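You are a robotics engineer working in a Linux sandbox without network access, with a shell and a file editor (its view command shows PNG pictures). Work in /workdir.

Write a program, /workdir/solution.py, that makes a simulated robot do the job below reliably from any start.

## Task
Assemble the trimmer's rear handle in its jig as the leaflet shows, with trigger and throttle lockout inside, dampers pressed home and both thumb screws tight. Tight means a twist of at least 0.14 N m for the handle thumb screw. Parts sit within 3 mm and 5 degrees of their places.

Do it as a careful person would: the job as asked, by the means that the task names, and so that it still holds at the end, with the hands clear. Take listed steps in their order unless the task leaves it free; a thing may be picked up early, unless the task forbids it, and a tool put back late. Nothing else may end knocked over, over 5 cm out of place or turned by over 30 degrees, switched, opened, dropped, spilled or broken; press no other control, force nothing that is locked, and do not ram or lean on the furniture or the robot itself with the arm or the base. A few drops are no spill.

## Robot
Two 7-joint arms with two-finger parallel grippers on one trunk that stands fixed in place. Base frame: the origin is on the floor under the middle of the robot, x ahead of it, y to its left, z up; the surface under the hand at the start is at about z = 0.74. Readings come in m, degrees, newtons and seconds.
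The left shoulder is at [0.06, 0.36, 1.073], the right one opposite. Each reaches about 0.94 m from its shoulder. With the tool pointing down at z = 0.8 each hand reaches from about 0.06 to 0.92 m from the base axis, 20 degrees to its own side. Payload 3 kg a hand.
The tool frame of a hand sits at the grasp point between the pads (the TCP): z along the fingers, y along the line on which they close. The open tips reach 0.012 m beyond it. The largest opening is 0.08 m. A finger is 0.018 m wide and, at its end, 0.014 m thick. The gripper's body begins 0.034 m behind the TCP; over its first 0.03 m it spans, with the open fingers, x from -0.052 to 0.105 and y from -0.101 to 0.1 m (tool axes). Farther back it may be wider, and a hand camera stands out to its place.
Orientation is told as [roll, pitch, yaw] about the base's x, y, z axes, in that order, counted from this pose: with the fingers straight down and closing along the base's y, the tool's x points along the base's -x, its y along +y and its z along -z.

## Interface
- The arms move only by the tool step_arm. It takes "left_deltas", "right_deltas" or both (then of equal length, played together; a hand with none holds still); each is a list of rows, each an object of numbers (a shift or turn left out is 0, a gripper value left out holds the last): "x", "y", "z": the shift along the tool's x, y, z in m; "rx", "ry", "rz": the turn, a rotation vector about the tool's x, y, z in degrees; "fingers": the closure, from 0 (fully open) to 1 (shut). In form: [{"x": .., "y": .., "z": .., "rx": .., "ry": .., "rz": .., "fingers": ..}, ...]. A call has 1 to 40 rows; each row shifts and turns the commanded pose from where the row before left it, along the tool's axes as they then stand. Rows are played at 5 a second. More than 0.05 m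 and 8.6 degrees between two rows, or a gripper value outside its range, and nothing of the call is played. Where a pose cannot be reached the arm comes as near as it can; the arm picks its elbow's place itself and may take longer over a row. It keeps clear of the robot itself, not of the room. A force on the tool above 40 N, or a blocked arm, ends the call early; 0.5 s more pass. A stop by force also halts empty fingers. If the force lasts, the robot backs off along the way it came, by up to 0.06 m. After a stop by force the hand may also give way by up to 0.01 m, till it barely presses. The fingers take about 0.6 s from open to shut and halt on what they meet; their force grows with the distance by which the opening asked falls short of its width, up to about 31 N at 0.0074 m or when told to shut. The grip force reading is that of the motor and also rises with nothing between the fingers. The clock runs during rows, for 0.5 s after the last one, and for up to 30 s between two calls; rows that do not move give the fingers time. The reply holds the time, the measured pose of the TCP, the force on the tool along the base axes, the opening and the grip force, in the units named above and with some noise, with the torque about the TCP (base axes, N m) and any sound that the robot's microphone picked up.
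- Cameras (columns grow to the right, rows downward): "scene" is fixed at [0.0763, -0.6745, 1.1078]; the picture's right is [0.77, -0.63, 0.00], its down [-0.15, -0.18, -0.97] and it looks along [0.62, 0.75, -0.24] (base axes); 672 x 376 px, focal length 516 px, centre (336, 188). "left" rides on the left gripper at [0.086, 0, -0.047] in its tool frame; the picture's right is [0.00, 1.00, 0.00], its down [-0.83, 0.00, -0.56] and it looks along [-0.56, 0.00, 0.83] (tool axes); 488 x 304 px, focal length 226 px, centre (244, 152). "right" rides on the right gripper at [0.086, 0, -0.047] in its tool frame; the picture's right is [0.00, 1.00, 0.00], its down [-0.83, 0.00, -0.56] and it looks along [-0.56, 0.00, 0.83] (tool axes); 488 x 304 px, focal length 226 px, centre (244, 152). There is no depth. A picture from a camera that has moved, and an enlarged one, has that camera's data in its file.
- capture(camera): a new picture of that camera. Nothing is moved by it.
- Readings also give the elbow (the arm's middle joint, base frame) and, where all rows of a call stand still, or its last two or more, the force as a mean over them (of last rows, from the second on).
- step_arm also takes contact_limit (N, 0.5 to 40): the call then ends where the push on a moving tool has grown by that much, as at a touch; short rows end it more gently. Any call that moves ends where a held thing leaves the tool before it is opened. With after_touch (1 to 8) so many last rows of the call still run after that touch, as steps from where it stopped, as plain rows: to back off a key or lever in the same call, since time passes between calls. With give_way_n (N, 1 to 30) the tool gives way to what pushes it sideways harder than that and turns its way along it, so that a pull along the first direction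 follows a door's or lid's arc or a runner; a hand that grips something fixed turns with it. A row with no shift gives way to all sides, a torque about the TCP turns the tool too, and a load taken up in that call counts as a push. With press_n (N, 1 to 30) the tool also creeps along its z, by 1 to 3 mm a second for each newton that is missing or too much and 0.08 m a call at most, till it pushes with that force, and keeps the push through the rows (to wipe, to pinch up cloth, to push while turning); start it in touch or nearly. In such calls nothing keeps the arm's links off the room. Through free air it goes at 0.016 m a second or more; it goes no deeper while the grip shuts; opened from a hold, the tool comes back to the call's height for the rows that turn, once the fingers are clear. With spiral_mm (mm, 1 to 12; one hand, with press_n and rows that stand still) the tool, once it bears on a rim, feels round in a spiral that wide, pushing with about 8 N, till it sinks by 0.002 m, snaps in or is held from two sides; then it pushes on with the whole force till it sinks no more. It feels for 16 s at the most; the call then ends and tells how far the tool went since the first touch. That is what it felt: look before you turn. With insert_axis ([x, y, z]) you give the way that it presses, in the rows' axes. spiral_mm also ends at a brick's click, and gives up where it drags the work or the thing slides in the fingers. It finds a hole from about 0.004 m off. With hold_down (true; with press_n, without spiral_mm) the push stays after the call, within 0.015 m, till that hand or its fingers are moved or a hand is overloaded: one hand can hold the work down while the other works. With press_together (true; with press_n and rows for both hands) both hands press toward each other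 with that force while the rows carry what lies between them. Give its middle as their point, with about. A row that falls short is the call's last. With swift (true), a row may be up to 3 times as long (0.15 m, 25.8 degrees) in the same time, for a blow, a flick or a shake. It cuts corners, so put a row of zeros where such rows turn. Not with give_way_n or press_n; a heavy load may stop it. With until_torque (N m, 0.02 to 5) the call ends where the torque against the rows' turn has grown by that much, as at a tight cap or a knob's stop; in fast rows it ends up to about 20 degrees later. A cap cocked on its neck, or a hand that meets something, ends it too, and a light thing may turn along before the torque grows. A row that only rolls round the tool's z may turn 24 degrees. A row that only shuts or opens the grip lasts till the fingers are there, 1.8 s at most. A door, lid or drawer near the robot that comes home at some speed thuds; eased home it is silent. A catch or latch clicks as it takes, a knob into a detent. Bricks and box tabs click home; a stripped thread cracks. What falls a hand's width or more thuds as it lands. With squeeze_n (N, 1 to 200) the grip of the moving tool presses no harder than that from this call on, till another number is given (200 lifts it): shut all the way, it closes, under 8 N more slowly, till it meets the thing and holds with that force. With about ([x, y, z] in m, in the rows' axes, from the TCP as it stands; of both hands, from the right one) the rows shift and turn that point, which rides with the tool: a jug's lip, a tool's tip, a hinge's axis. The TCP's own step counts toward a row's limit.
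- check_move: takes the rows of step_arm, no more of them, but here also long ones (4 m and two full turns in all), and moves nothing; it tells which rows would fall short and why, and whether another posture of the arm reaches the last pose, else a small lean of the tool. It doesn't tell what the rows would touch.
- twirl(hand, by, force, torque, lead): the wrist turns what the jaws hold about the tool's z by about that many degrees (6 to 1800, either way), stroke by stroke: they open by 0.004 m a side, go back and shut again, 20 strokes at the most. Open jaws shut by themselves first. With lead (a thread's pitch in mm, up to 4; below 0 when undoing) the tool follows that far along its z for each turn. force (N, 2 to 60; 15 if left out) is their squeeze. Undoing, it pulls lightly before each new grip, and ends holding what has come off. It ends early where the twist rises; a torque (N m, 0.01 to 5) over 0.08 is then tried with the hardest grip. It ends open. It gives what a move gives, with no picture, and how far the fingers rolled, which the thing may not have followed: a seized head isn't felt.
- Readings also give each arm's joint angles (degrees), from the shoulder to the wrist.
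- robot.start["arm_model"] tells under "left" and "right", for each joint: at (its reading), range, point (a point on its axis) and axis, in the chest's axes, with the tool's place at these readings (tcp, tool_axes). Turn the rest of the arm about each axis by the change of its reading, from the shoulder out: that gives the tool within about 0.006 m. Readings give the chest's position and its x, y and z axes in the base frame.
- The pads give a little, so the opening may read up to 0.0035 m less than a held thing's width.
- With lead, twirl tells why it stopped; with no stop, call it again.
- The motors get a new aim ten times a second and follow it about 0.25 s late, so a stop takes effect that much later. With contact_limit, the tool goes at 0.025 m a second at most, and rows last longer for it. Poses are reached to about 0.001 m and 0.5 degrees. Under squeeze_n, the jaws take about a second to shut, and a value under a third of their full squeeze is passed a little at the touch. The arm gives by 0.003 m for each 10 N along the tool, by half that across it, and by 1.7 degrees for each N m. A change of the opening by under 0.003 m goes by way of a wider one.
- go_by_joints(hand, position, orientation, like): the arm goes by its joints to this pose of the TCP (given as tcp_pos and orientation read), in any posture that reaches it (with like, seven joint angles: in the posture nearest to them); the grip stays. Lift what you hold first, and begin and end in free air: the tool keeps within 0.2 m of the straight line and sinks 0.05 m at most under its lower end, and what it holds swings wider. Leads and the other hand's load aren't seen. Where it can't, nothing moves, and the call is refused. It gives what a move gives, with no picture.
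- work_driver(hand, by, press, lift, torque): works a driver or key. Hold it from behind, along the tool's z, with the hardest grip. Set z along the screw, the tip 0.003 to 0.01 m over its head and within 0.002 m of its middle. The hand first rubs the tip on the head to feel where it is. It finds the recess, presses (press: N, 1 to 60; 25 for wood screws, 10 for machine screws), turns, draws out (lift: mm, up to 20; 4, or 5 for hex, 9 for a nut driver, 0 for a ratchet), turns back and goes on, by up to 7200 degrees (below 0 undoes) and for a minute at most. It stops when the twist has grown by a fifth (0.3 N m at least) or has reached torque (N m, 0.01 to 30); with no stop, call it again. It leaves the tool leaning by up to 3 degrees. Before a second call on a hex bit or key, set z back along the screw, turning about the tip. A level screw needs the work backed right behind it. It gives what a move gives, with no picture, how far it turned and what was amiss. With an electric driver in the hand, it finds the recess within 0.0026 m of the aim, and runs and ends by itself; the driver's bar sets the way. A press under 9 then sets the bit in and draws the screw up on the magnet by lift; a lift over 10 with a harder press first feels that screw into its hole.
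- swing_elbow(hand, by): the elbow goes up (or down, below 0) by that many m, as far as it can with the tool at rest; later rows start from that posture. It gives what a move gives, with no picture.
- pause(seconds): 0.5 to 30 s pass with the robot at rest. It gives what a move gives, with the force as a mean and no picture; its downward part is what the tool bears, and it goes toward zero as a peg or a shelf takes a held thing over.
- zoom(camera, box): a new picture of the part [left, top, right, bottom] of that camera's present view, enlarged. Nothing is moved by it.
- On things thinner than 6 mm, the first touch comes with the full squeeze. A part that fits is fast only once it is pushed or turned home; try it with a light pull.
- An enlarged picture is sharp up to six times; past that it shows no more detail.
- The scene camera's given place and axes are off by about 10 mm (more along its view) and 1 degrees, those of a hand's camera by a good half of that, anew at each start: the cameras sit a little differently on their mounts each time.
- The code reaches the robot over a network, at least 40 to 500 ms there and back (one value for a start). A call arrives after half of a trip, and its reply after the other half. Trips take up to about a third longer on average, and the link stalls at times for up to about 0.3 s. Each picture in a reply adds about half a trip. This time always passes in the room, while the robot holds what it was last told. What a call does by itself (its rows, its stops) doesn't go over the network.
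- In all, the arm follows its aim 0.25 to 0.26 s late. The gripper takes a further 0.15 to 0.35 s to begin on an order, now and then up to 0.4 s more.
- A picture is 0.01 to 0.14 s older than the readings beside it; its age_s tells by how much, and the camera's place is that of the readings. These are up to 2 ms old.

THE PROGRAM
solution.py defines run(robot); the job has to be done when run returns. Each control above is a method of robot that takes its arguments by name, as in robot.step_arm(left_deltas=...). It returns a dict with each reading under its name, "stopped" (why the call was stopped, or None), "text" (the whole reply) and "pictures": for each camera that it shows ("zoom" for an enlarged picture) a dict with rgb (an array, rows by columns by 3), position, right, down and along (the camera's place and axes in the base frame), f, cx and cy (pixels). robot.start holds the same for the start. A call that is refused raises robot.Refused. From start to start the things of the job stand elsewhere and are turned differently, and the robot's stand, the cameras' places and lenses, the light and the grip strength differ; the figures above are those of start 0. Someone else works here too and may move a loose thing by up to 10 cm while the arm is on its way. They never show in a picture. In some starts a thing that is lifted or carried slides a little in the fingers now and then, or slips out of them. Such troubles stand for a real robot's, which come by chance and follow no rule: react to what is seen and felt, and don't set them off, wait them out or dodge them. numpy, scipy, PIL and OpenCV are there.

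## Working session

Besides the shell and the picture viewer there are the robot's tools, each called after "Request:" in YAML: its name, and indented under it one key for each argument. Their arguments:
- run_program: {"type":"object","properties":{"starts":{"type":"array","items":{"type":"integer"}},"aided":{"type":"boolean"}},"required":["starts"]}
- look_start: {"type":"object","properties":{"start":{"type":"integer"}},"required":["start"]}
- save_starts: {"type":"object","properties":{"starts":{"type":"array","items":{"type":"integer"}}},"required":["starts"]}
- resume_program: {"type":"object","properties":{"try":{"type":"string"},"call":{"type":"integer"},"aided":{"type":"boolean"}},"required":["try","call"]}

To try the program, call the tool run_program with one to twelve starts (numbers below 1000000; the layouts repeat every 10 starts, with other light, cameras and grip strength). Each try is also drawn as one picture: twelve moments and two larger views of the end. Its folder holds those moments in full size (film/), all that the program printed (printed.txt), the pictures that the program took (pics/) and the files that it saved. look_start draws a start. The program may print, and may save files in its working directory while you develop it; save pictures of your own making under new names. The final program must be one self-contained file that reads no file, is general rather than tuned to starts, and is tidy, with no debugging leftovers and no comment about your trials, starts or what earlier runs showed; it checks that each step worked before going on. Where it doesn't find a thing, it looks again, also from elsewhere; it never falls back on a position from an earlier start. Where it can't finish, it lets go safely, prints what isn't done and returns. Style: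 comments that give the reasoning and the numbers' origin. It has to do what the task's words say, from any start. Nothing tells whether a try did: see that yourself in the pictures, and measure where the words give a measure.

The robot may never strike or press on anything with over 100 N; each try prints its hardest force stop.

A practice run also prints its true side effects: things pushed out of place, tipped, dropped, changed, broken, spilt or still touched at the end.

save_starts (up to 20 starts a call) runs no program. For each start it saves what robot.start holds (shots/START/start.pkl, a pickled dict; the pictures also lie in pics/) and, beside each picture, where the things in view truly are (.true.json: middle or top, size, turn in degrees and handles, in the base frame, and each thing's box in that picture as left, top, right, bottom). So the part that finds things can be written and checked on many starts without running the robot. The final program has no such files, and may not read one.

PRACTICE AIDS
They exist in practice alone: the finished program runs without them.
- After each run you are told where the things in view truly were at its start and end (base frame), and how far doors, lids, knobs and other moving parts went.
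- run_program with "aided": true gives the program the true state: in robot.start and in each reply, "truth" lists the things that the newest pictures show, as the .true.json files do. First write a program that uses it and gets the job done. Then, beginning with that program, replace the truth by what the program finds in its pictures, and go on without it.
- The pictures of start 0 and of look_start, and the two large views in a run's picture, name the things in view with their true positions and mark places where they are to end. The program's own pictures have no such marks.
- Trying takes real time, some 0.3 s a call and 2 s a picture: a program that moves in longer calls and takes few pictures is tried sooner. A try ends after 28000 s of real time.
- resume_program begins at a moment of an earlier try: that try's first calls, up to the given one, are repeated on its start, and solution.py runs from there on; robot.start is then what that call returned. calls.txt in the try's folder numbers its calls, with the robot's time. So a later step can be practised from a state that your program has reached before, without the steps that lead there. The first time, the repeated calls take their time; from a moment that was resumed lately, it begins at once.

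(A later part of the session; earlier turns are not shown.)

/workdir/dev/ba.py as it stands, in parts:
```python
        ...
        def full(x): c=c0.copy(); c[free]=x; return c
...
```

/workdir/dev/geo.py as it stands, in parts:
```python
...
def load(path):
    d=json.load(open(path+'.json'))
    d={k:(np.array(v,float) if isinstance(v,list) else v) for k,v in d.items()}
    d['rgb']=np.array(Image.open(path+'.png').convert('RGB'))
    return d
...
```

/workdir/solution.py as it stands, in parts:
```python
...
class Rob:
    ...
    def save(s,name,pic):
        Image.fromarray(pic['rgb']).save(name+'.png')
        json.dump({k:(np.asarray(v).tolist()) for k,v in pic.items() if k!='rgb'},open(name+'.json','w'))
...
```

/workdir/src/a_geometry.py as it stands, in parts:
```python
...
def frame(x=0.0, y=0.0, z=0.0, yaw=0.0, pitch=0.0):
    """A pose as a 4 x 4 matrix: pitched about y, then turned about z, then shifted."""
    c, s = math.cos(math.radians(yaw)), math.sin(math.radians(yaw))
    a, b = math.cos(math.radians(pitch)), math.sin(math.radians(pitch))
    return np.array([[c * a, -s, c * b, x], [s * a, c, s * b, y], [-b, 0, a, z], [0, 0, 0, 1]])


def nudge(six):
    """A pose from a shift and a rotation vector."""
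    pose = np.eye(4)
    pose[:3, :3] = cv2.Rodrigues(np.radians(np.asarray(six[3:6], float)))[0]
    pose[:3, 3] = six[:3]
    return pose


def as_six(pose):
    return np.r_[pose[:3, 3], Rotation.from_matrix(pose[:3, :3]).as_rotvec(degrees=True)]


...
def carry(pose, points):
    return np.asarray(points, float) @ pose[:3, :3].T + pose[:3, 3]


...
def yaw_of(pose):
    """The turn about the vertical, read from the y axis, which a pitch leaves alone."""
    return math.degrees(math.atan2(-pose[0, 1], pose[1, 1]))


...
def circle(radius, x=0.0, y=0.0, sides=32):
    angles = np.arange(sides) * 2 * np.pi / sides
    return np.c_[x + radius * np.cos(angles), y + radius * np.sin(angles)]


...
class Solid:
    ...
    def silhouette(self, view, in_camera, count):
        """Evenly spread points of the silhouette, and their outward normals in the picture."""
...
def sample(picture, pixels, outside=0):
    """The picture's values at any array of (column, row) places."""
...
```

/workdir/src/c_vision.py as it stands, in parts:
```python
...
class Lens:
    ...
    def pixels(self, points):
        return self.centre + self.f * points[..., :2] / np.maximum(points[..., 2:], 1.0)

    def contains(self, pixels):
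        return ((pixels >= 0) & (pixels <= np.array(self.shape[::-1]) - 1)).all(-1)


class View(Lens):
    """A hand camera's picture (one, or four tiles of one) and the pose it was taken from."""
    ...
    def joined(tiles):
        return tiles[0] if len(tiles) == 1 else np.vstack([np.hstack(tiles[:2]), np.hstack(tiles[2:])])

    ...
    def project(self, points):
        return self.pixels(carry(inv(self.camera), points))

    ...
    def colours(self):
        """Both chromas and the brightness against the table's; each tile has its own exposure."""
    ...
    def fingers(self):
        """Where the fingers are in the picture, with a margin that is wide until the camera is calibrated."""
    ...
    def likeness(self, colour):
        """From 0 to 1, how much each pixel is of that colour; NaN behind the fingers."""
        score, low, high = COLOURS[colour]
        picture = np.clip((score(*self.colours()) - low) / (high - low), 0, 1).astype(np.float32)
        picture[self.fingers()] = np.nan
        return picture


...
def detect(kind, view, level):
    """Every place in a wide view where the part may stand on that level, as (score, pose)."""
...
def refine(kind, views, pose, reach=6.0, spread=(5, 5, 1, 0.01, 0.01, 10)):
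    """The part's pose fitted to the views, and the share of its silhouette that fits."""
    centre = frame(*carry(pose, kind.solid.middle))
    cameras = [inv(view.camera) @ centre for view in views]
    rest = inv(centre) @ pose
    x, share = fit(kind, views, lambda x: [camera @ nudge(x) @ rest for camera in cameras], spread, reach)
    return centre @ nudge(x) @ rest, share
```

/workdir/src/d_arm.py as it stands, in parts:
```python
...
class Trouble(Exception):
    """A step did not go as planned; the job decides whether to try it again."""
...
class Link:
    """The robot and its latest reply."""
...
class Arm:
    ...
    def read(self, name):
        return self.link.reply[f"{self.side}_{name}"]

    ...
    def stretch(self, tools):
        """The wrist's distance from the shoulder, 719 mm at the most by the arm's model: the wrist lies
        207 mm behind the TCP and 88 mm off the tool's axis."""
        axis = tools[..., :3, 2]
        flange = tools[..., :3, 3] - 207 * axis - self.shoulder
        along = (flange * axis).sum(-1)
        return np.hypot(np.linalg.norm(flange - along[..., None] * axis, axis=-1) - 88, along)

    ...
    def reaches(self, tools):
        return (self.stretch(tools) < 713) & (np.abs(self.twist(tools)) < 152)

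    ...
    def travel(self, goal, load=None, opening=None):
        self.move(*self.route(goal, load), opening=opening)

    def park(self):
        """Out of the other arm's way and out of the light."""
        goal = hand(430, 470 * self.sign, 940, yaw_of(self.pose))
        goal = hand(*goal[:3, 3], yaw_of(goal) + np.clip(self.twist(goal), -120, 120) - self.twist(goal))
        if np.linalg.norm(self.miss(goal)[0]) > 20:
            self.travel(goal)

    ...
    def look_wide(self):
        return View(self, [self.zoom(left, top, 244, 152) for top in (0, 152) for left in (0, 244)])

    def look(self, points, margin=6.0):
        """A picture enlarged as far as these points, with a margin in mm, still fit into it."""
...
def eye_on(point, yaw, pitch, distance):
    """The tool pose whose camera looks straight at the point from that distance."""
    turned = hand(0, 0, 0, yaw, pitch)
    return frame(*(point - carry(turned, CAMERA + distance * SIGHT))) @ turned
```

```bash
cd /workdir/src; cat > e_job.py <<'E'


# ---------------------------------------------------------------- the job

def wall_top(points):
    """Which silhouette points of the lower shell lie on its wall's top, away from gaps and shadows."""
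    x, y, z = points.T
    gaps = [(x > x0) & (x < x1) & (y > y0) & (y < y1) for x0, x1, y0, y1 in WALL_GAPS]
    return (z > WALL - 0.01) & ~np.any(gaps, 0)


class Job:
    def __init__(self, robot):
        self.link = Link(robot)
        self.arms = [Arm(self.link, "right"), Arm(self.link, "left")]
        self.views, self.jig = [], None

    def use(self, arm):
        for other in self.arms:
            if other is not arm:
                other.park()

    def viewpoint(self, arm, point, turn, pitch, distance):
        """The reachable pose that looks at the point most nearly as asked; turn counts from the arm's bearing."""
        bearing = math.degrees(math.atan2(point[1] - arm.shoulder[1], point[0] - arm.shoulder[0]))
        options = [(abs(more) / 25 + abs(p - pitch) / 12 + (d - distance) / 60, eye_on(point, bearing + turn + more, p, d))
                   for more in range(-90, 91, 15) for p in range(-20, 56, 6) for d in distance + np.arange(0, 181, 30)]
        options = [(cost, pose) for cost, pose in options
                   if arm.reaches(pose) and arm.stretch(pose) < 705 and pose[2, 3] > CRUISE]
        if not options:
            raise Trouble(f"the {arm.side} camera can't be turned on {np.round(point)}")
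        return min(options, key=lambda option: option[0])[1]

    def scan(self, arm, places):
        """Wide views straight down on the bench."""
        self.use(arm)
        views = []
        for x, y in places:
            arm.travel(eye_on(np.array([x, y, TABLE]), 180, 34, 330), opening=80)
            views.append(arm.look_wide())
        if arm.table_colour is None:
            # Bare table is most of what lies in front of the robot.
            spots = np.array([(x, y, TABLE) for x in range(570, 950, 5) for y in range(-450, 200, 5)])
            arm.table_colour = np.median(np.vstack([
                sample(View.joined(view.tiles), view.project(spots))[view.contains(view.project(spots)), :2]
                for view in views]), 0)
        return views

    def find_jig(self, views):
        """The two shells have one outline; the lower one has the brass nuts."""
        found = []
        for view in views:
            for score, pose in detect(LOWER_SHELL, view, TABLE + BOARD):
                pose, _ = refine(LOWER_SHELL, [view], pose, 10, (8, 8, 1, 0.01, 0.01, 8))
                rings = np.vstack([np.c_[circle(4.4, x, y), np.full(32, WALL)] for x, y in INSERTS])
                brass = np.nan_to_num(sample(view.likeness("yellow"), view.project(carry(pose, rings)))).mean()
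                print('jig?', view.arm.side, round(score, 2), round(brass, 2), as_six(pose).round(1))
                if brass > 0.25:
                    found.append((score + brass, pose))
        return max(found, key=lambda item: item[0])[1] if found else None

    def calibrate(self, arm, jig):
        """Looks at the lower shell from five sides and fits the camera's mount and the jig's pose at once."""
        corners = carry(jig, LOWER_SHELL.solid.vertices)
        views = []
        for turn, pitch in ((180, 34), (160, 4), (90, 16), (0, 4), (-70, 22)):
            arm.travel(self.viewpoint(arm, carry(jig, (-5, 0, WALL)), -arm.sign * turn, pitch, 200))
            views.append(arm.look(corners, -10))

        def jig_at(x):
            return jig @ frame(*x[6:])

        def in_cameras(x):
            return [inv(view.told @ nudge(x[:6])) @ jig_at(x) for view in views]

        # The task gives the mount's error as some 6 mm and 0.6 degrees.
        x, share = fit(LOWER_SHELL, views, in_cameras, (6, 6, 8, 1, 1, 1, 10, 10, 3, 3), 20, wall_top)
        print('calibrated', arm.side, x[:6].round(2), as_six(jig_at(x)).round(2), round(share, 2))
        if share > 0.7:
            arm.mount, arm.calibrated = nudge(x[:6]), True
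            return jig_at(x)
        return None

    def survey(self):
        for arm, places in zip(self.arms, ([(760, -400), (760, -110)], [(760, 290), (760, 20)])):
            views = self.scan(arm, places)
            jig = self.calibrate(arm, self.find_jig(views))
            if self.jig is None:
                self.jig = jig
            arm.base = self.jig @ inv(jig)
            self.views += views


def run(robot):
    job = Job(robot)
    job.survey()
E
cat > /workdir/dev/rec.py <<'E'


# ---- development only: records every reply
import pickle as _pk, time as _tm, traceback as _tb, zlib as _zl
_run=run
class _Rec:
    def __init__(s,robot): s._r=robot; s.start=robot.start; s.Refused=robot.Refused; s.log=[]
    def __getattr__(s,name):
        def f(**k):
            try: r=getattr(s._r,name)(**k)
            except s._r.Refused as e: s.log.append((name,k,str(e))); raise
            s.log.append((name,k,r)); return r
        return f
def run(robot):
    rec=_Rec(robot); t=_tm.process_time()
    try: _run(rec)
    except Exception: print(_tb.format_exc())
    print('calls',len(rec.log),'cpu',round(_tm.process_time()-t,1))
    for n,k,r in rec.log:
        if isinstance(r,dict):
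            for p in r.get('pictures',{}).values(): p['rgb']=cv2.imencode('.png',p['rgb'])[1]
    _pk.dump((robot.start,rec.log),open('log.pkl','wb'))
E
cat > /workdir/dev/build.sh <<'E'
#!/bin/sh
cd /workdir; cat src/[a-z]_*.py > solution.py
for f in "$@"; do cat dev/$f.py >> solution.py; done
python3 -m py_compile solution.py && wc -l solution.py
E
cat > /workdir/dev/lib.py <<'E'
import glob,pickle,sys,re,time
from PIL import Image
exec(''.join(open(f).read() for f in sorted(glob.glob('/workdir/src/[a-z]_*.py'))))
np.set_printoptions(suppress=True,linewidth=160)
def loadlog(run):
    start,log=pickle.load(open(glob.glob(f'/workdir/runs/{run}*/log.pkl')[0],'rb'))
    for n,k,r in log:
        if isinstance(r,dict):
            for p in r.get('pictures',{}).values(): p['rgb']=cv2.imdecode(p['rgb'],1)
    return start,log
class Done(Exception): pass
class Replay:
    """feeds the recorded replies back; moves are matched loosely"""
    class Refused(Exception): pass
    def __init__(s,run): s.start,s.log=loadlog(run); s.i=0
    def __getattr__(s,name):
        def f(**k):
            if s.i>=len(s.log): raise Done('log ended')
            n,kk,r=s.log[s.i]; s.i+=1
            if n!=name: raise Done(f'call {s.i}: log has {n}, asked {name}')
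            if isinstance(r,str): raise s.Refused(r)
            return r
        return f
_init=View.__init__
ALL=[]
def _i(s,arm,tiles): _init(s,arm,tiles); s.rgb=View.joined([t['rgb'] for t in tiles]); ALL.append(s)
View.__init__=_i
def draw(view,items,gam=0.8):
    im=np.ascontiguousarray((255*(view.rgb/255.)**gam).astype(np.uint8))
    f=view.fingers().astype(np.uint8); im[(f>0)&(cv2.erode(f,np.ones((3,3)))==0)]=(255,0,255)
    for kind,pose in items:
        ic=inv(view.camera)@pose; p,n=kind.solid.silhouette(view,ic,int(150+6*kind.solid.radius))
        for x,y in np.round(view.pixels(carry(ic,p))).astype(int): im[y,x]=(0,255,255)
    return np.ascontiguousarray(im[::-1,::-1])
def sheet(ims,out,cols=4):
    h=max(i.shape[0] for i in ims); w=max(i.shape[1] for i in ims); W=np.zeros((h*((len(ims)+cols-1)//cols),w*cols,3),np.uint8)
    for k,im in enumerate(ims): W[k//cols*h:k//cols*h+im.shape[0],k%cols*w:k%cols*w+im.shape[1]]=im
    Image.fromarray(W).save('/workdir/pics/'+out+'.png')
E
chmod +x /workdir/dev/build.sh; /workdir/dev/build.sh rec
```

```text
771 solution.py
```

Request:
run_program:
  starts: [0,2,5]

```text
start 0: the program ran to its end; ended at 61 s after 43 calls; force stops 0; side effects: none; picture: runs/010_start0/film.png
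truly, at the start (base frame, m): upper handle shell middle [0.823, 0.277, 0.747], turned 61.0 degrees; throttle trigger middle [0.604, 0.191, 0.749], turned 40.0 degrees; throttle lockout lever middle [0.582, 0.339, 0.749], turned 49.0 degrees; return spring middle [0.758, -0.198, 0.749], turned 31.0 degrees; stop switch middle [0.83, -0.155, 0.749], turned -46.0 degrees; throttle cable guide middle [0.629, -0.225, 0.749], turned -140.0 degrees; vibration damper middle [0.671, -0.248, 0.749], turned 23.0 degrees; vibration damper middle [0.722, -0.23, 0.749], turned 90.0 degrees; handle thumb screw middle [0.899, -0.304, 0.757], turned -135.0 degrees; handle thumb screw middle [0.893, -0.139, 0.757], turned 56.0 degrees; line eyelet middle [0.665, -0.41, 0.75], turned -90.0 degrees; screw block middle [0.85, -0.25, 0.753], turned -90.0 degrees; line eyelet middle [0.665, -0.485, 0.75], turned -84.0 degrees; line head housing middle [0.795, -0.48, 0.761], turned -80.0 degrees; lower handle shell middle [0.769, 0.001, 0.763], turned -90.0 degrees; feed spring middle [0.67, -0.59, 0.747], turned -90.0 degrees
truly, at the end (base frame, m): upper handle shell middle [0.823, 0.277, 0.747], turned 61.0 degrees; throttle trigger middle [0.604, 0.191, 0.749], turned 40.0 degrees; throttle lockout lever middle [0.582, 0.339, 0.749], turned 49.0 degrees; return spring middle [0.758, -0.198, 0.749], turned 31.0 degrees; stop switch middle [0.83, -0.155, 0.749], turned -46.0 degrees; throttle cable guide middle [0.629, -0.225, 0.749], turned -140.0 degrees; vibration damper middle [0.671, -0.248, 0.749], turned 23.0 degrees; vibration damper middle [0.722, -0.23, 0.749], turned 90.0 degrees; handle thumb screw middle [0.899, -0.304, 0.757], turned -135.0 degrees; handle thumb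 screw middle [0.893, -0.139, 0.757], turned 56.0 degrees; lower handle shell middle [0.769, 0.001, 0.763], turned -90.0 degrees; leaflet middle [1.048, -0.037, 0.873], turned -90.0 degrees; line eyelet middle [0.665, -0.485, 0.75], turned -84.0 degrees; line eyelet middle [0.665, -0.41, 0.75], turned -90.0 degrees; screw block middle [0.85, -0.25, 0.753], turned -90.0 degrees; feed spring middle [0.67, -0.59, 0.747], turned -90.0 degrees
jig? right 0.67 0.34 [770.6   2.  753.9   0.    0.  -90.8]
calibrated right [ 3.53 -1.69  2.44 -0.25  0.67  0.02] [770.21  -5.2  752.64   0.     0.   -90.25] 0.79
jig? left 0.7 0.0 [824.5 280.1 748.9   0.    0.   61.9]
jig? left 0.4 0.49 [769.8  -9.4 753.9  -0.    0.  -89.6]
jig? left 0.59 0.0 [821.5 276.4 750.    0.    0.   62.1]
jig? left 0.74 0.49 [768.4  -6.6 756.3  -0.   -0.  -89.6]
calibrated left [-2.58  1.02  4.76  0.36  0.12 -0.02] [769.27  -4.45 751.43  -0.    -0.   -89.52] 0.76
calls 43 cpu 4.2

start 2: the program ran to its end; ended at 69 s after 46 calls; force stops 0; side effects: none; picture: runs/010_start2/film.png
truly, at the start (base frame, m): upper handle shell middle [0.886, 0.07, 0.747], turned -78.0 degrees; throttle trigger middle [0.727, 0.025, 0.749], turned 168.0 degrees; throttle lockout lever middle [0.681, 0.173, 0.749], turned 131.0 degrees; return spring middle [0.621, -0.096, 0.749], turned 80.0 degrees; stop switch middle [0.716, -0.394, 0.749], turned -2.0 degrees; throttle cable guide middle [0.643, -0.286, 0.749], turned -61.0 degrees; vibration damper middle [0.614, -0.239, 0.749], turned 57.0 degrees; vibration damper middle [0.763, -0.367, 0.749], turned -168.0 degrees; handle thumb screw middle [0.695, -0.138, 0.757], turned 35.0 degrees; handle thumb screw middle [0.939, -0.282, 0.757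], turned 42.0 degrees; lower handle shell middle [0.819, -0.199, 0.763], turned -90.0 degrees; line eyelet middle [0.715, -0.61, 0.75], turned -90.0 degrees
truly, at the end (base frame, m): upper handle shell middle [0.886, 0.07, 0.747], turned -78.0 degrees; throttle trigger middle [0.727, 0.025, 0.749], turned 168.0 degrees; throttle lockout lever middle [0.681, 0.173, 0.749], turned 131.0 degrees; return spring middle [0.621, -0.096, 0.749], turned 80.0 degrees; stop switch middle [0.716, -0.394, 0.749], turned -2.0 degrees; throttle cable guide middle [0.643, -0.286, 0.749], turned -61.0 degrees; vibration damper middle [0.614, -0.239, 0.749], turned 57.0 degrees; vibration damper middle [0.763, -0.367, 0.749], turned -168.0 degrees; handle thumb screw middle [0.695, -0.138, 0.757], turned 35.0 degrees; handle thumb screw middle [0.939, -0.282, 0.757], turned 42.0 degrees; lower handle shell middle [0.819, -0.199, 0.763], turned -90.0 degrees; screw block middle [0.9, -0.45, 0.753], turned -90.0 degrees; line eyelet middle [0.715, -0.61, 0.75], turned -90.0 degrees; line eyelet middle [0.715, -0.685, 0.75], turned -84.0 degrees; leaflet middle [1.116, -0.225, 0.873], turned -101.0 degrees
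jig? right 0.66 0.82 [ 820.8 -205.4  755.1    0.     0.   -89.9]
jig? right 0.69 0.0 [886.1  61.8 749.9  -0.    0.  -78.7]
jig? right 0.75 0.43 [ 821.2 -206.9  755.2   -0.    -0.   -89.8]
calibrated right [-5.12  0.6   3.71 -0.21  0.45 -0.56] [ 819.31 -203.12  753.12    0.      0.    -89.14] 0.8
jig? left 0.62 0.0 [888.7  71.6 750.4   0.    0.  -76.6]
jig? left 0.64 0.0 [881.6  67.6 752.2   0.   -0.  -77.8]
jig? left 0.67 0.6 [ 822.6 -201.8  751.5   -0.    -0.   -89.3]
calibrated left [ 1.7   0.86 -5.2  -0.11 -0.07  0.45] [ 819.13 -204.03  750.95   -0.     -0.    -89.85] 0.81
calls 46 cpu 4.1

start 5: the program ran to its end; ended at 63 s after 44 calls; force stops 0; side effects: none; picture: runs/010_start5/film.png
truly, at the start (base frame, m): upper handle shell middle [0.768, 0.311, 0.747], turned -72.0 degrees; throttle trigger middle [0.596, 0.16, 0.749], turned 31.0 degrees; throttle lockout lever middle [0.623, 0.264, 0.749], turned 103.0 degrees; return spring middle [0.884, 0.062, 0.749], turned 138.0 degrees; stop switch middle [0.756, -0.295, 0.749], turned 113.0 degrees; throttle cable guide middle [0.634, -0.336, 0.749], turned -173.0 degrees; vibration damper middle [0.915, -0.289, 0.749], turned 17.0 degrees; vibration damper middle [0.791, -0.194, 0.749], turned 148.0 degrees; handle thumb screw middle [0.696, -0.273, 0.757], turned 46.0 degrees; handle thumb screw middle [0.758, -0.145, 0.757], turned 47.0 degrees; line eyelet middle [0.665, -0.41, 0.75], turned -90.0 degrees; line eyelet middle [0.665, -0.485, 0.75], turned -84.0 degrees; screw block middle [0.85, -0.25, 0.753], turned -90.0 degrees; line head housing middle [0.795, -0.48, 0.761], turned -80.0 degrees
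truly, at the end (base frame, m): upper handle shell middle [0.768, 0.311, 0.747], turned -72.0 degrees; throttle trigger middle [0.596, 0.16, 0.749], turned 31.0 degrees; throttle lockout lever middle [0.623, 0.264, 0.749], turned 103.0 degrees; return spring middle [0.884, 0.062, 0.749], turned 138.0 degrees; stop switch middle [0.756, -0.295, 0.749], turned 113.0 degrees; vibration damper middle [0.915, -0.289, 0.749], turned 17.0 degrees; vibration damper middle [0.791, -0.194, 0.749], turned 148.0 degrees; handle thumb screw middle [0.696, -0.273, 0.757], turned 46.0 degrees; handle thumb screw middle [0.758, -0.145, 0.757], turned 47.0 degrees; lower handle shell middle [0.769, 0.001, 0.763], turned -90.0 degrees; leaflet middle [1.008, 0.048, 0.873], turned -91.0 degrees; line eyelet middle [0.665, -0.485, 0.75], turned -84.0 degrees; line eyelet middle [0.665, -0.41, 0.75], turned -90.0 degrees; screw block middle [0.85, -0.25, 0.753], turned -90.0 degrees; feed spring middle [0.67, -0.59, 0.747], turned -90.0 degrees; line head housing middle [0.795, -0.48, 0.761], turned -80.0 degrees
jig? right 0.69 0.41 [774.4  -9.3 754.4   0.    0.  -89.8]
calibrated right [-5.96  6.73  2.11  0.3  -0.11 -0.01] [769.71  -2.75 753.34   0.     0.   -90.12] 0.8
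jig? left 0.65 0.0 [772.6 306.1 750.8  -0.   -0.  -71.9]
jig? left 0.41 0.39 [771.5  -5.  753.   -0.    0.  -90. ]
jig? left 0.5 0.0 [772.4 294.9 752.    0.   -0.  -71.9]
jig? left 0.76 0.45 [771.9  -4.7 754.1  -0.   -0.  -90. ]
calibrated left [ 0.84  1.28  0.47 -0.29 -0.2  -0.1 ] [769.05  -4.17 751.59  -0.    -0.   -89.88] 0.8
calls 44 cpu 4.3
```

```bash
ls /workdir/runs
```

```text
002_start1
003_start0
004_start0
005_start0
006_start7
007_start7
008_start7
009_start7
010_start0
010_start2
010_start5
```

```bash
cd /workdir/dev; cat > t1.py <<'E'
from lib import *
ims=[];cal=[]
for run in sys.argv[1:]:
    ALL.clear(); job=Job(Replay(run)); job.survey()
    for k,v in enumerate(ALL):
        (ims if v in job.views else cal).append(draw(v,[(LOWER_SHELL,job.jig)]))
    print([a.table_colour for a in job.arms])
sheet(ims[:4]+ims[-4:-2],'a',2); sheet(cal[:20],'b',5)
E
time python3 t1.py 010_start0 010_start2 010_start5 | grep -v jig
```

```text
calibrated right [ 3.53 -1.69  2.44 -0.25  0.67  0.02] [770.21  -5.2  752.64   0.     0.   -90.25] 0.79
calibrated left [-2.58  1.02  4.76  0.36  0.12 -0.02] [769.27  -4.45 751.43  -0.    -0.   -89.52] 0.76
[array([ 0.20339353, -0.26820415], dtype=float32), array([ 0.18646312, -0.33081412], dtype=float32)]
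calibrated right [-5.12  0.6   3.71 -0.21  0.45 -0.56] [ 819.31 -203.12  753.12    0.      0.    -89.14] 0.8
calibrated left [ 1.7   0.86 -5.2  -0.11 -0.07  0.45] [ 819.13 -204.03  750.95   -0.     -0.    -89.85] 0.81
[array([ 0.18069032, -0.3191959 ], dtype=float32), array([ 0.18581972, -0.3319813 ], dtype=float32)]
calibrated right [-5.96  6.73  2.11  0.3  -0.11 -0.01] [769.71  -2.75 753.34   0.     0.   -90.12] 0.8
calibrated left [ 0.84  1.28  0.47 -0.29 -0.2  -0.1 ] [769.05  -4.17 751.59  -0.    -0.   -89.88] 0.8
[array([ 0.14763999, -0.279854  ], dtype=float32), array([ 0.15575567, -0.27213356], dtype=float32)]
real	0m20.374s
user	0m19.622s
sys	0m0.827s
```

View /workdir/pics/a.png

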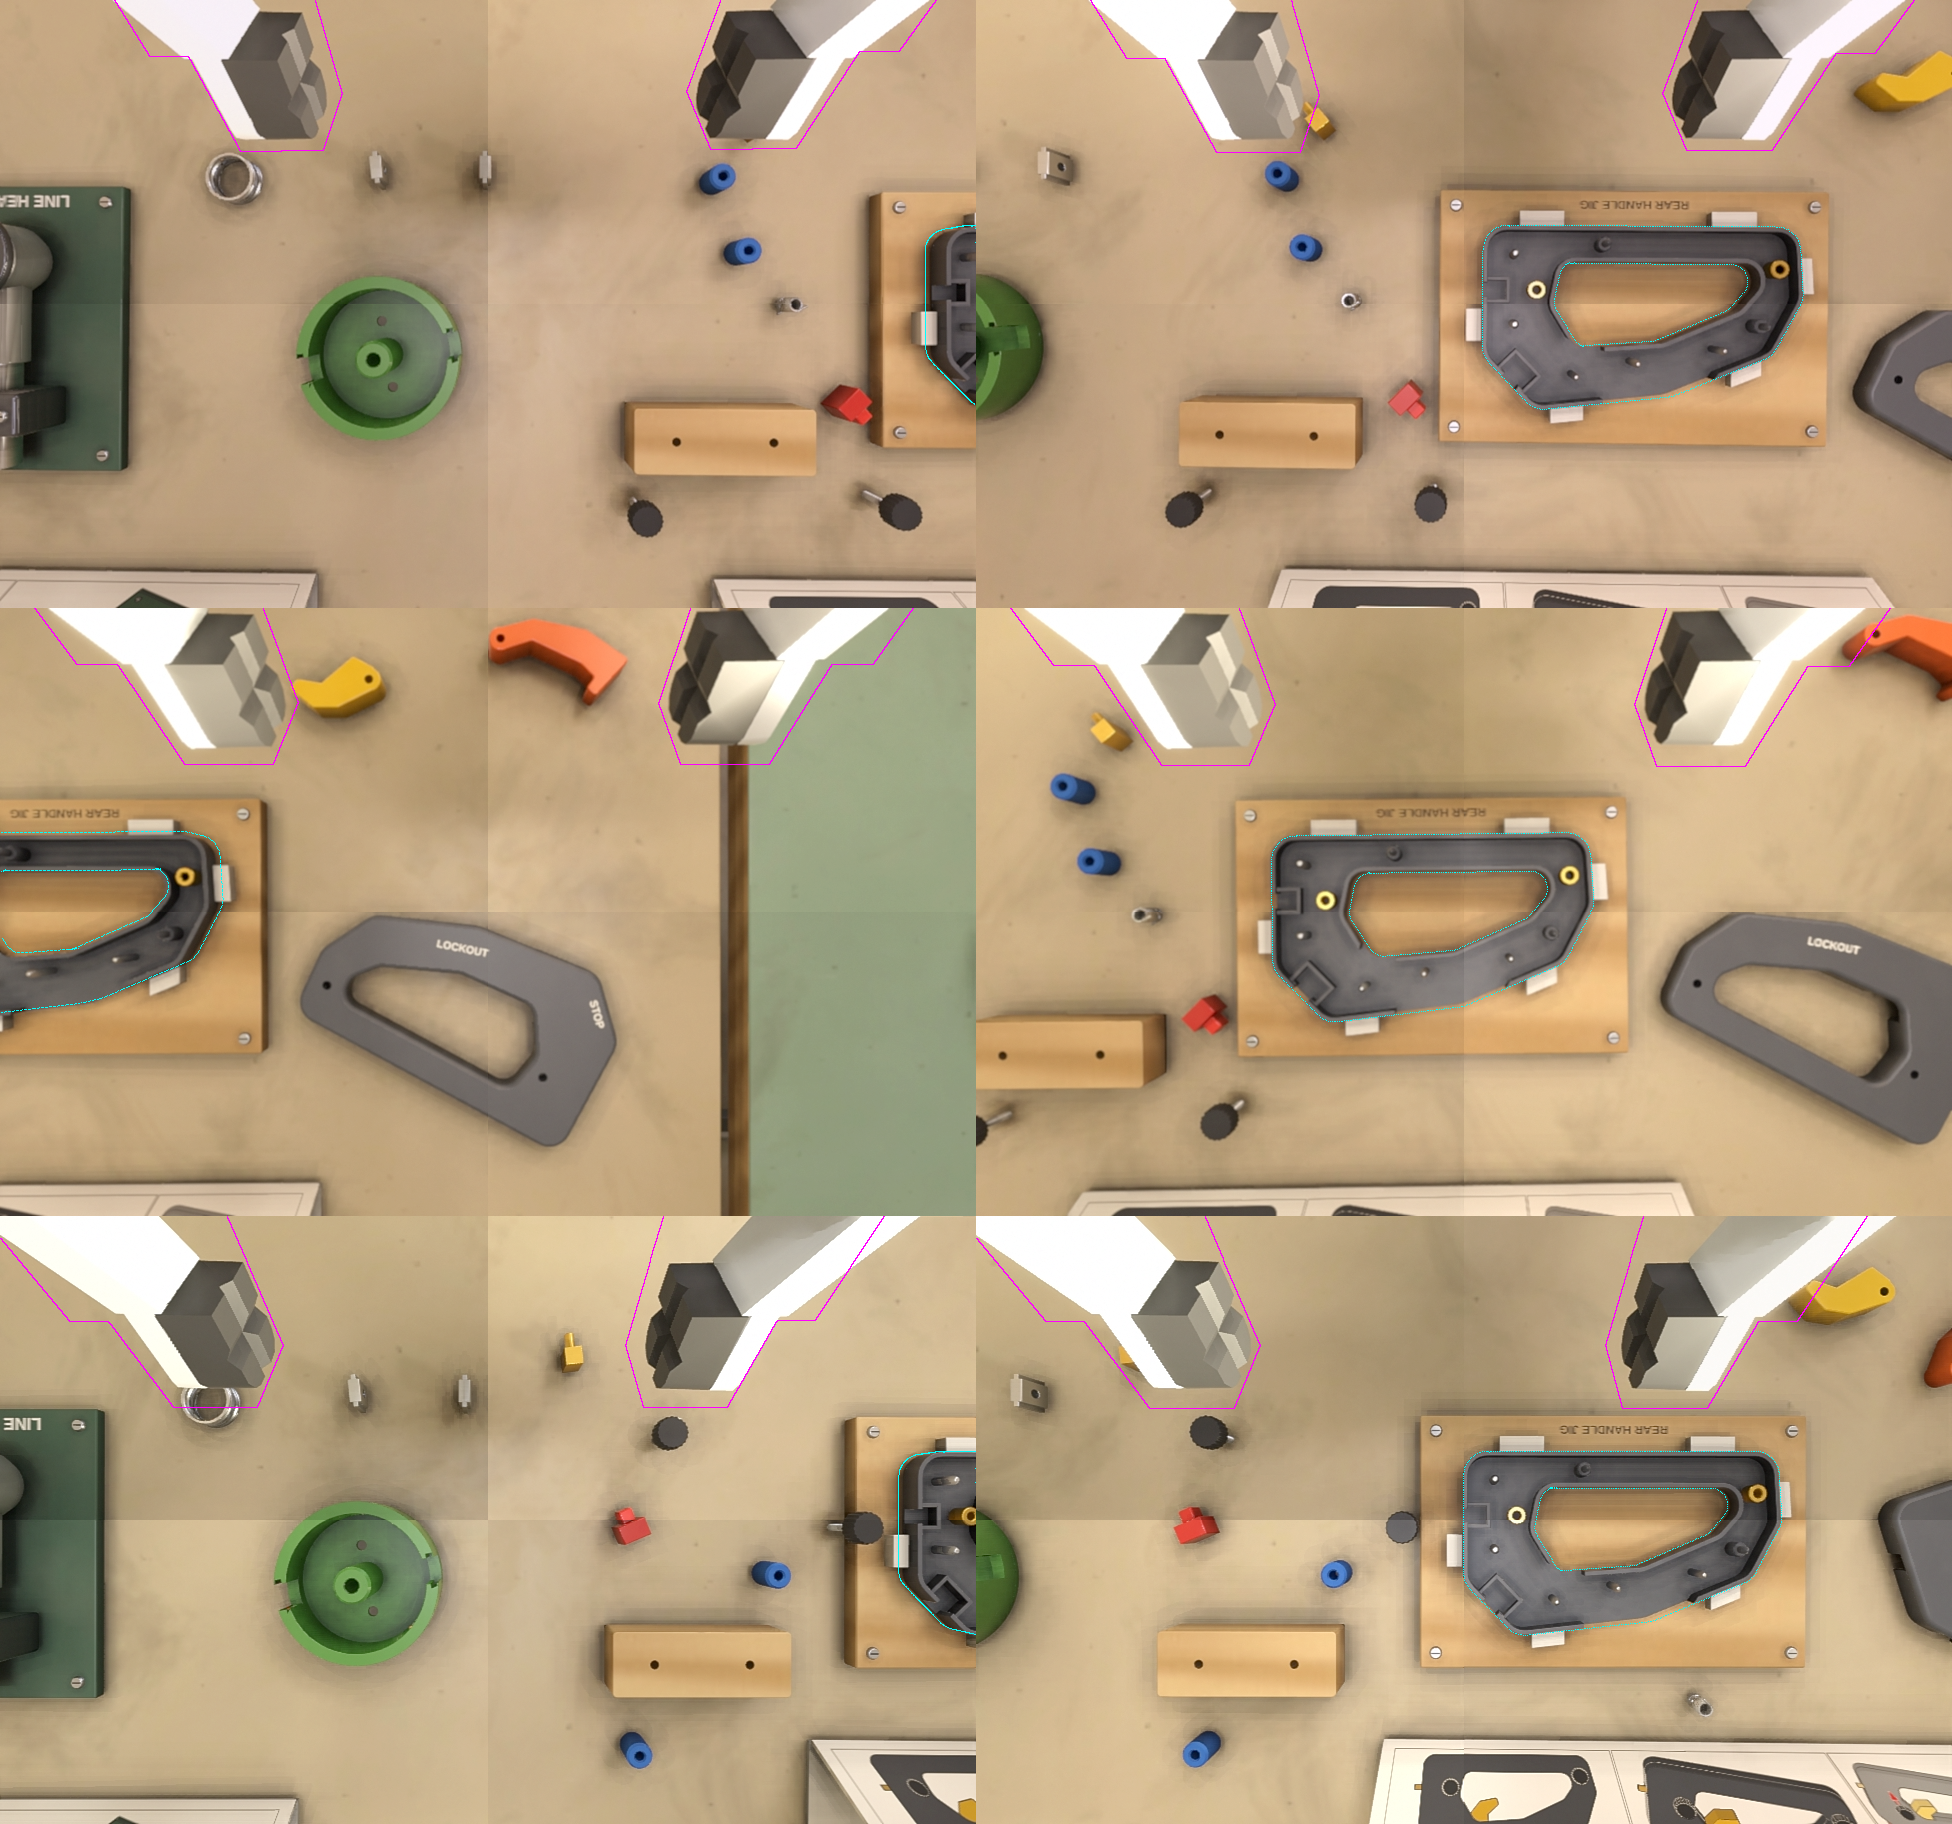

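View /workdir/pics/b.png

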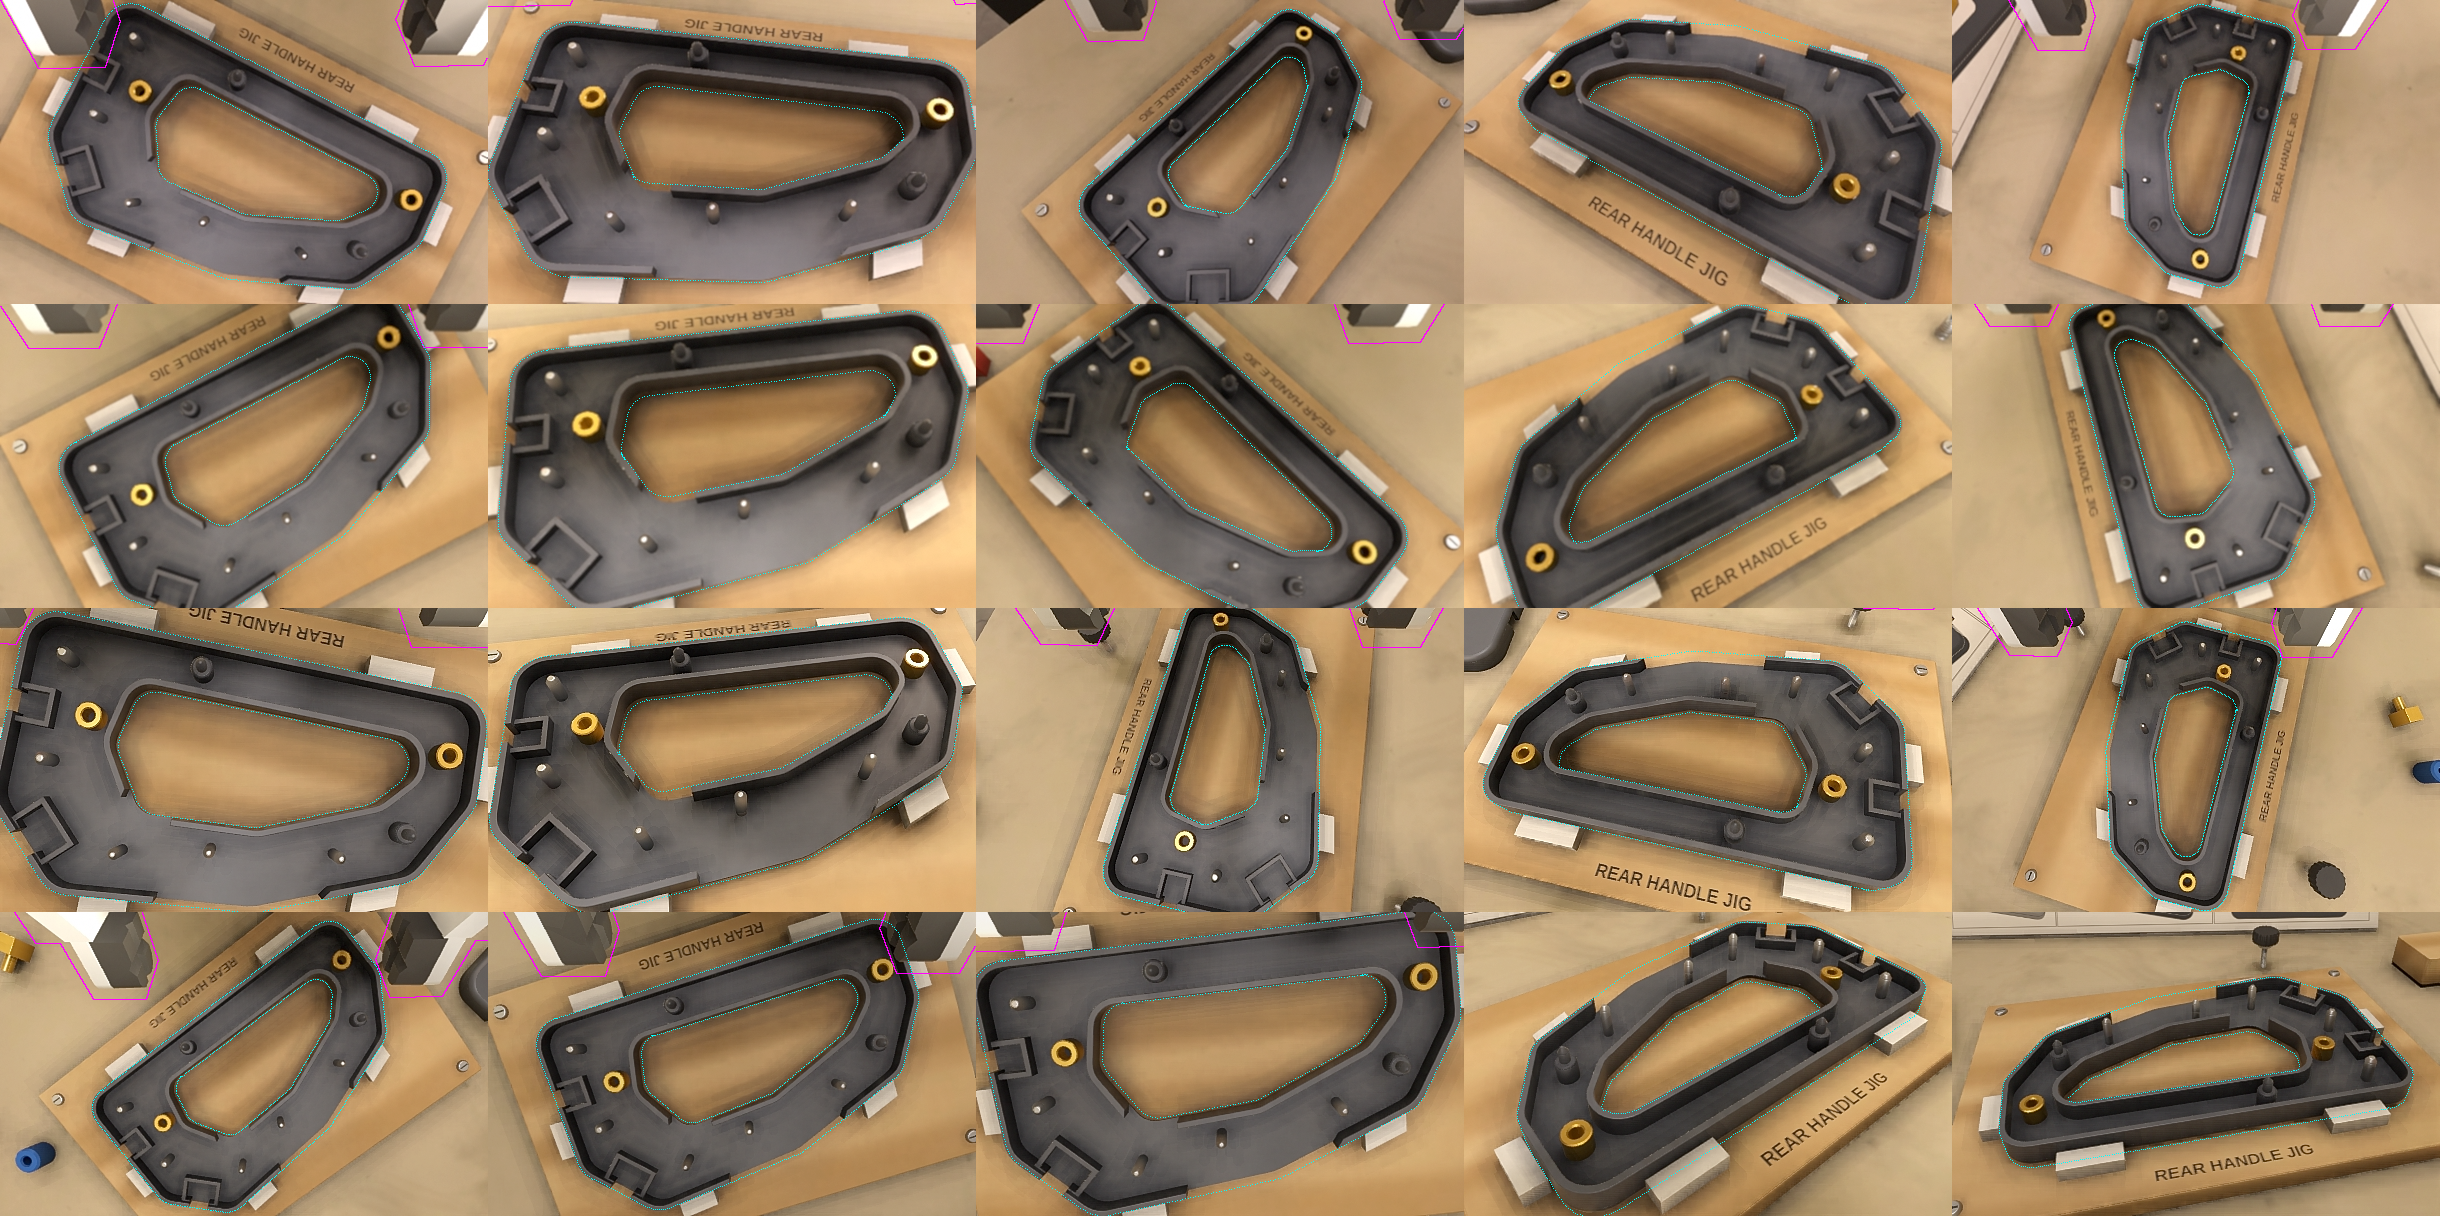

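```bash
cd /workdir/dev; cat > t2.py <<'E'
from lib import *
KINDS=[DAMPER,GUIDE,SWITCH,SPRING,TRIGGER,LOCKOUT,UPPER_SHELL,SCREW]
maps=[]
for run in sys.argv[1:]:
    job=Job(Replay(run)); job.survey(); print(run)
    level=job.jig[2,3]-BOARD
    for kind in KINDS:
        t=time.time(); c=[(s,p,i) for i,v in enumerate(job.views) for s,p in detect(kind,v,level)]
        print(' ',kind.name,round(time.time()-t,1),' | '.join(f'{i}:{s:.2f} {p[0,3]:.0f},{p[1,3]:.0f},{yaw_of(p):.0f}' for s,p,i in sorted(c,key=lambda c:-c[0])[:12]))
    X=np.stack(np.broadcast_arrays(np.arange(480,1080,2.)[:,None],np.arange(-700,600,2.)[None],level+4),-1)
    F=[]
    for v in job.views:
        a,b,l=v.colours(); f=np.maximum(np.hypot(a,b)/0.25,-l/1.2).astype(np.float32); f[v.fingers()]=np.nan
        F.append(sample(f,v.project(X),np.nan))
    F=np.fmin.reduce(F); maps.append(np.repeat((np.nan_to_num(F,nan=.3).clip(0,1)*255).astype(np.uint8)[::-1,::-1,None],3,2))
sheet(maps,'a',2)
E
time python3 t2.py 010_start0 010_start2 010_start5 | grep -v -e jig -e calibr
```

```text
010_start0
  damper 0.1 1:0.79 722,-232,-0 | 1:0.77 670,-250,-0 | 3:0.76 721,-233,-0 | 3:0.75 671,-251,-0 | 0:0.75 723,-230,-0 | 0:0.74 672,-248,-0
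  cable guide 0.6 3:0.74 632,-223,-140 | 1:0.54 609,170,10 | 1:0.53 633,-222,-150 | 2:0.49 737,79,-100 | 2:0.48 610,168,40
  stop switch 0.4 3:0.87 827,-161,-50 | 1:0.86 828,-160,-50 | 0:0.79 829,-158,-50 | 3:0.44 573,329,160
  return spring 0.2 1:0.55 759,-201,-0 | 0:0.51 662,-488,-0 | 0:0.50 662,-410,-0 | 1:0.46 904,-147,-0 | 0:0.45 912,-301,-0 | 3:0.45 902,-155,-0 | 1:0.44 911,-318,-0 | 3:0.43 718,-228,-0 | 0:0.42 728,-234,-0 | 0:0.41 902,-119,-0 | 3:0.41 668,-245,-0 | 3:0.40 759,-201,-0
  trigger 0.7 2:0.87 604,212,40 | 1:0.79 603,214,40 | 1:0.51 797,-438,90 | 0:0.50 846,-491,-0
  throttle lockout 0.3 2:0.81 580,300,50 | 3:0.46 577,301,50
  upper shell 0.9 2:0.75 829,279,60 | 3:0.73 769,-5,-90 | 1:0.70 769,-1,-90 | 3:0.63 829,284,60 | 2:0.43 773,-13,-90
  thumb screw 0.3 0:0.88 896,-139,-0 | 1:0.85 900,-306,-0 | 0:0.82 901,-306,-0 | 3:0.79 895,-141,-0 | 1:0.64 894,-140,-0 | 3:0.49 676,-231,-0 | 3:0.48 724,-215,-0 | 0:0.48 679,-260,-0 | 1:0.47 678,-240,-0 | 1:0.46 678,-241,-0 | 3:0.44 823,-143,-0 | 0:0.43 725,-244,-0
010_start2
  damper 0.2 1:0.83 767,-370,-0 | 0:0.77 763,-367,-0 | 3:0.74 615,-242,-0 | 1:0.69 615,-242,-0
  cable guide 0.7 3:0.86 642,-284,-60 | 2:0.50 741,40,-110 | 1:0.47 741,42,-120 | 0:0.43 644,-289,140 | 3:0.43 785,-114,-80 | 1:0.41 805,-277,-80
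  stop switch 0.3 1:0.91 719,-401,-0 | 0:0.88 716,-399,-0 | 3:0.54 710,160,70
  return spring 0.2 3:0.51 693,-152,-0 | 1:0.46 762,-364,-0 | 1:0.44 617,-235,-0 | 0:0.43 954,-274,-0 | 2:0.42 896,271,-0 | 3:0.41 609,-243,-0 | 1:0.41 954,-296,-0
  trigger 0.7 2:0.92 710,7,170 | 1:0.90 711,9,170 | 3:0.80 709,9,170 | 2:0.56 950,474,-130
  throttle lockout 0.6 1:0.89 714,156,130 | 2:0.82 713,158,130 | 3:0.55 713,160,130 | 2:0.42 844,590,-20
  upper shell 1.1 3:0.74 883,69,-80 | 1:0.73 884,65,-80 | 2:0.72 885,67,-80 | 1:0.71 821,-209,-90 | 3:0.68 821,-212,-90 | 0:0.65 818,-198,-90
  thumb screw 0.3 3:0.90 942,-280,-0 | 1:0.90 943,-281,-0 | 0:0.87 938,-280,-0 | 0:0.81 693,-140,-0 | 3:0.78 695,-138,-0 | 1:0.69 695,-138,-0 | 1:0.52 722,-375,-0 | 1:0.52 766,-351,-0 | 2:0.47 834,493,-0 | 3:0.45 624,-225,-0 | 1:0.41 626,-233,-0 | 2:0.41 738,60,-0
010_start5
  damper 0.2 3:0.85 916,-290,-0 | 3:0.83 792,-194,-0 | 1:0.82 792,-193,-0 | 1:0.81 915,-289,-0 | 0:0.79 916,-288,-0 | 0:0.79 792,-192,-0
  cable guide 1.2 0:0.76 640,-333,-170 | 3:0.54 597,139,20 | 2:0.52 966,21,-60 | 1:0.49 596,187,-170 | 1:0.47 735,103,90 | 3:0.46 963,64,-70 | 2:0.45 736,89,-100 | 2:0.41 598,183,-160 | 3:0.41 958,-105,140
  stop switch 0.4 3:0.88 760,-293,110 | 0:0.88 762,-292,110 | 1:0.88 760,-293,110 | 3:0.52 611,296,-10 | 1:0.42 647,238,130
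  return spring 0.2 0:0.55 662,-409,-0 | 1:0.51 549,183,-0 | 0:0.51 549,-108,-0 | 3:0.49 763,-157,-0 | 2:0.48 885,63,-0 | 0:0.48 757,-125,-0 | 1:0.47 694,-286,-0 | 0:0.46 665,-485,-0 | 0:0.45 688,-263,-0 | 3:0.43 787,-189,-0 | 3:0.43 687,-293,-0 | 3:0.41 910,-286,-0
  trigger 0.8 1:0.72 598,183,30 | 2:0.48 597,185,30 | 0:0.48 845,-488,-0 | 1:0.46 779,-437,120
  throttle lockout 0.4 2:0.86 649,238,100 | 3:0.57 649,237,100
  upper shell 1.0 3:0.74 769,-3,-90 | 2:0.73 771,308,-70 | 1:0.69 768,-1,-90 | 3:0.56 771,312,-70 | 2:0.43 768,-10,-90
  thumb screw 0.3 3:0.88 696,-274,-0 | 1:0.81 696,-272,-0 | 0:0.73 696,-272,-0 | 3:0.65 758,-144,-0 | 3:0.52 905,-268,-0 | 3:0.48 628,275,-0 | 1:0.47 904,-276,-0 | 3:0.47 757,-270,-0 | 1:0.47 654,210,-0 | 0:0.45 905,-297,-0 | 0:0.44 791,-207,-0 | 3:0.43 791,-178,-0
real	0m26.084s
user	0m23.117s
sys	0m3.231s
```

View /workdir/pics/a.png

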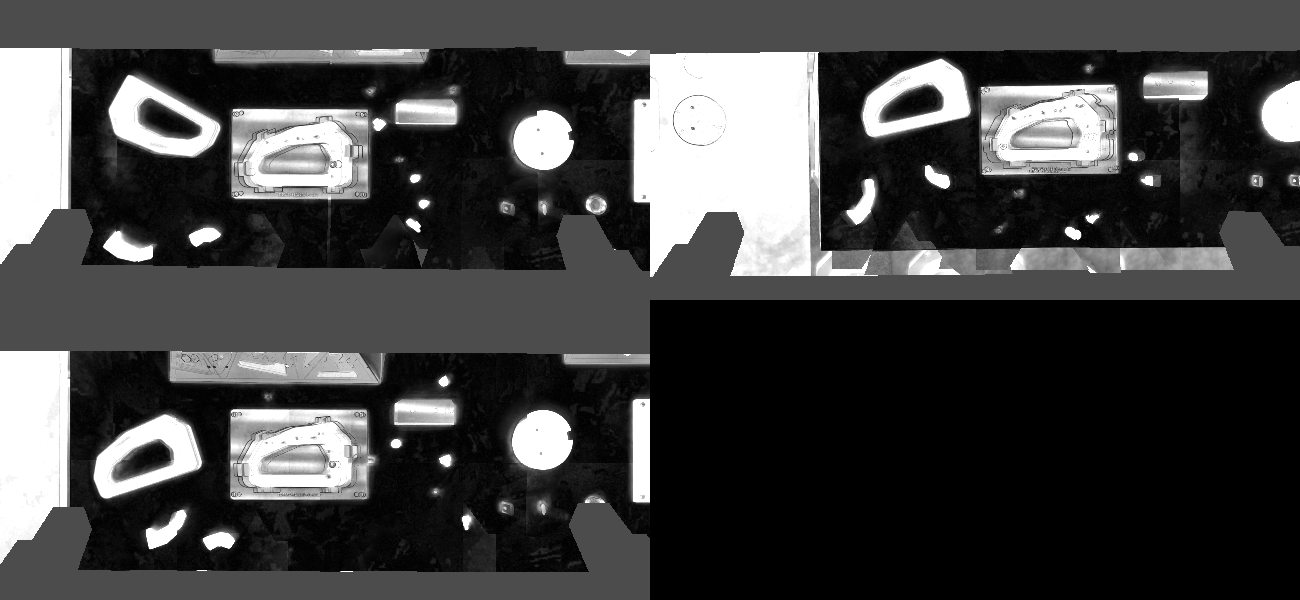

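```bash
cd /workdir/dev; cat > t3.py <<'E'
from lib import *
ims=[]
for run,pts in (('010_start0',[(758,-200),(665,-412)]),('010_start2',[(621,-96)]),('010_start5',[(884,62),(665,-412)])):
    job=Job(Replay(run)); job.survey()
    for x,y in pts:
      for v in job.views:
        px=v.project([x,y,750.])
        if not v.contains(px): continue
        a,b,l=v.colours(); c=lambda im:cv2.resize(cv2.getRectSubPix(im,(50,50),tuple(map(float,px))),None,fx=3,fy=3,interpolation=cv2.INTER_NEAREST)
        g=lambda f:np.repeat((np.nan_to_num(f).clip(0,1)*255).astype(np.uint8)[...,None],3,2)
        ims.append(np.vstack([c(v.rgb),c(g(0.3+(b-a))),c(g(0.5+l/2)),c(g(v.likeness('steel')))]))
sheet(ims,'a',len(ims))
E
time python3 t3.py | grep -v -e jig -e calibr
```

```text
real	0m14.302s
user	0m13.124s
sys	0m1.345s
```

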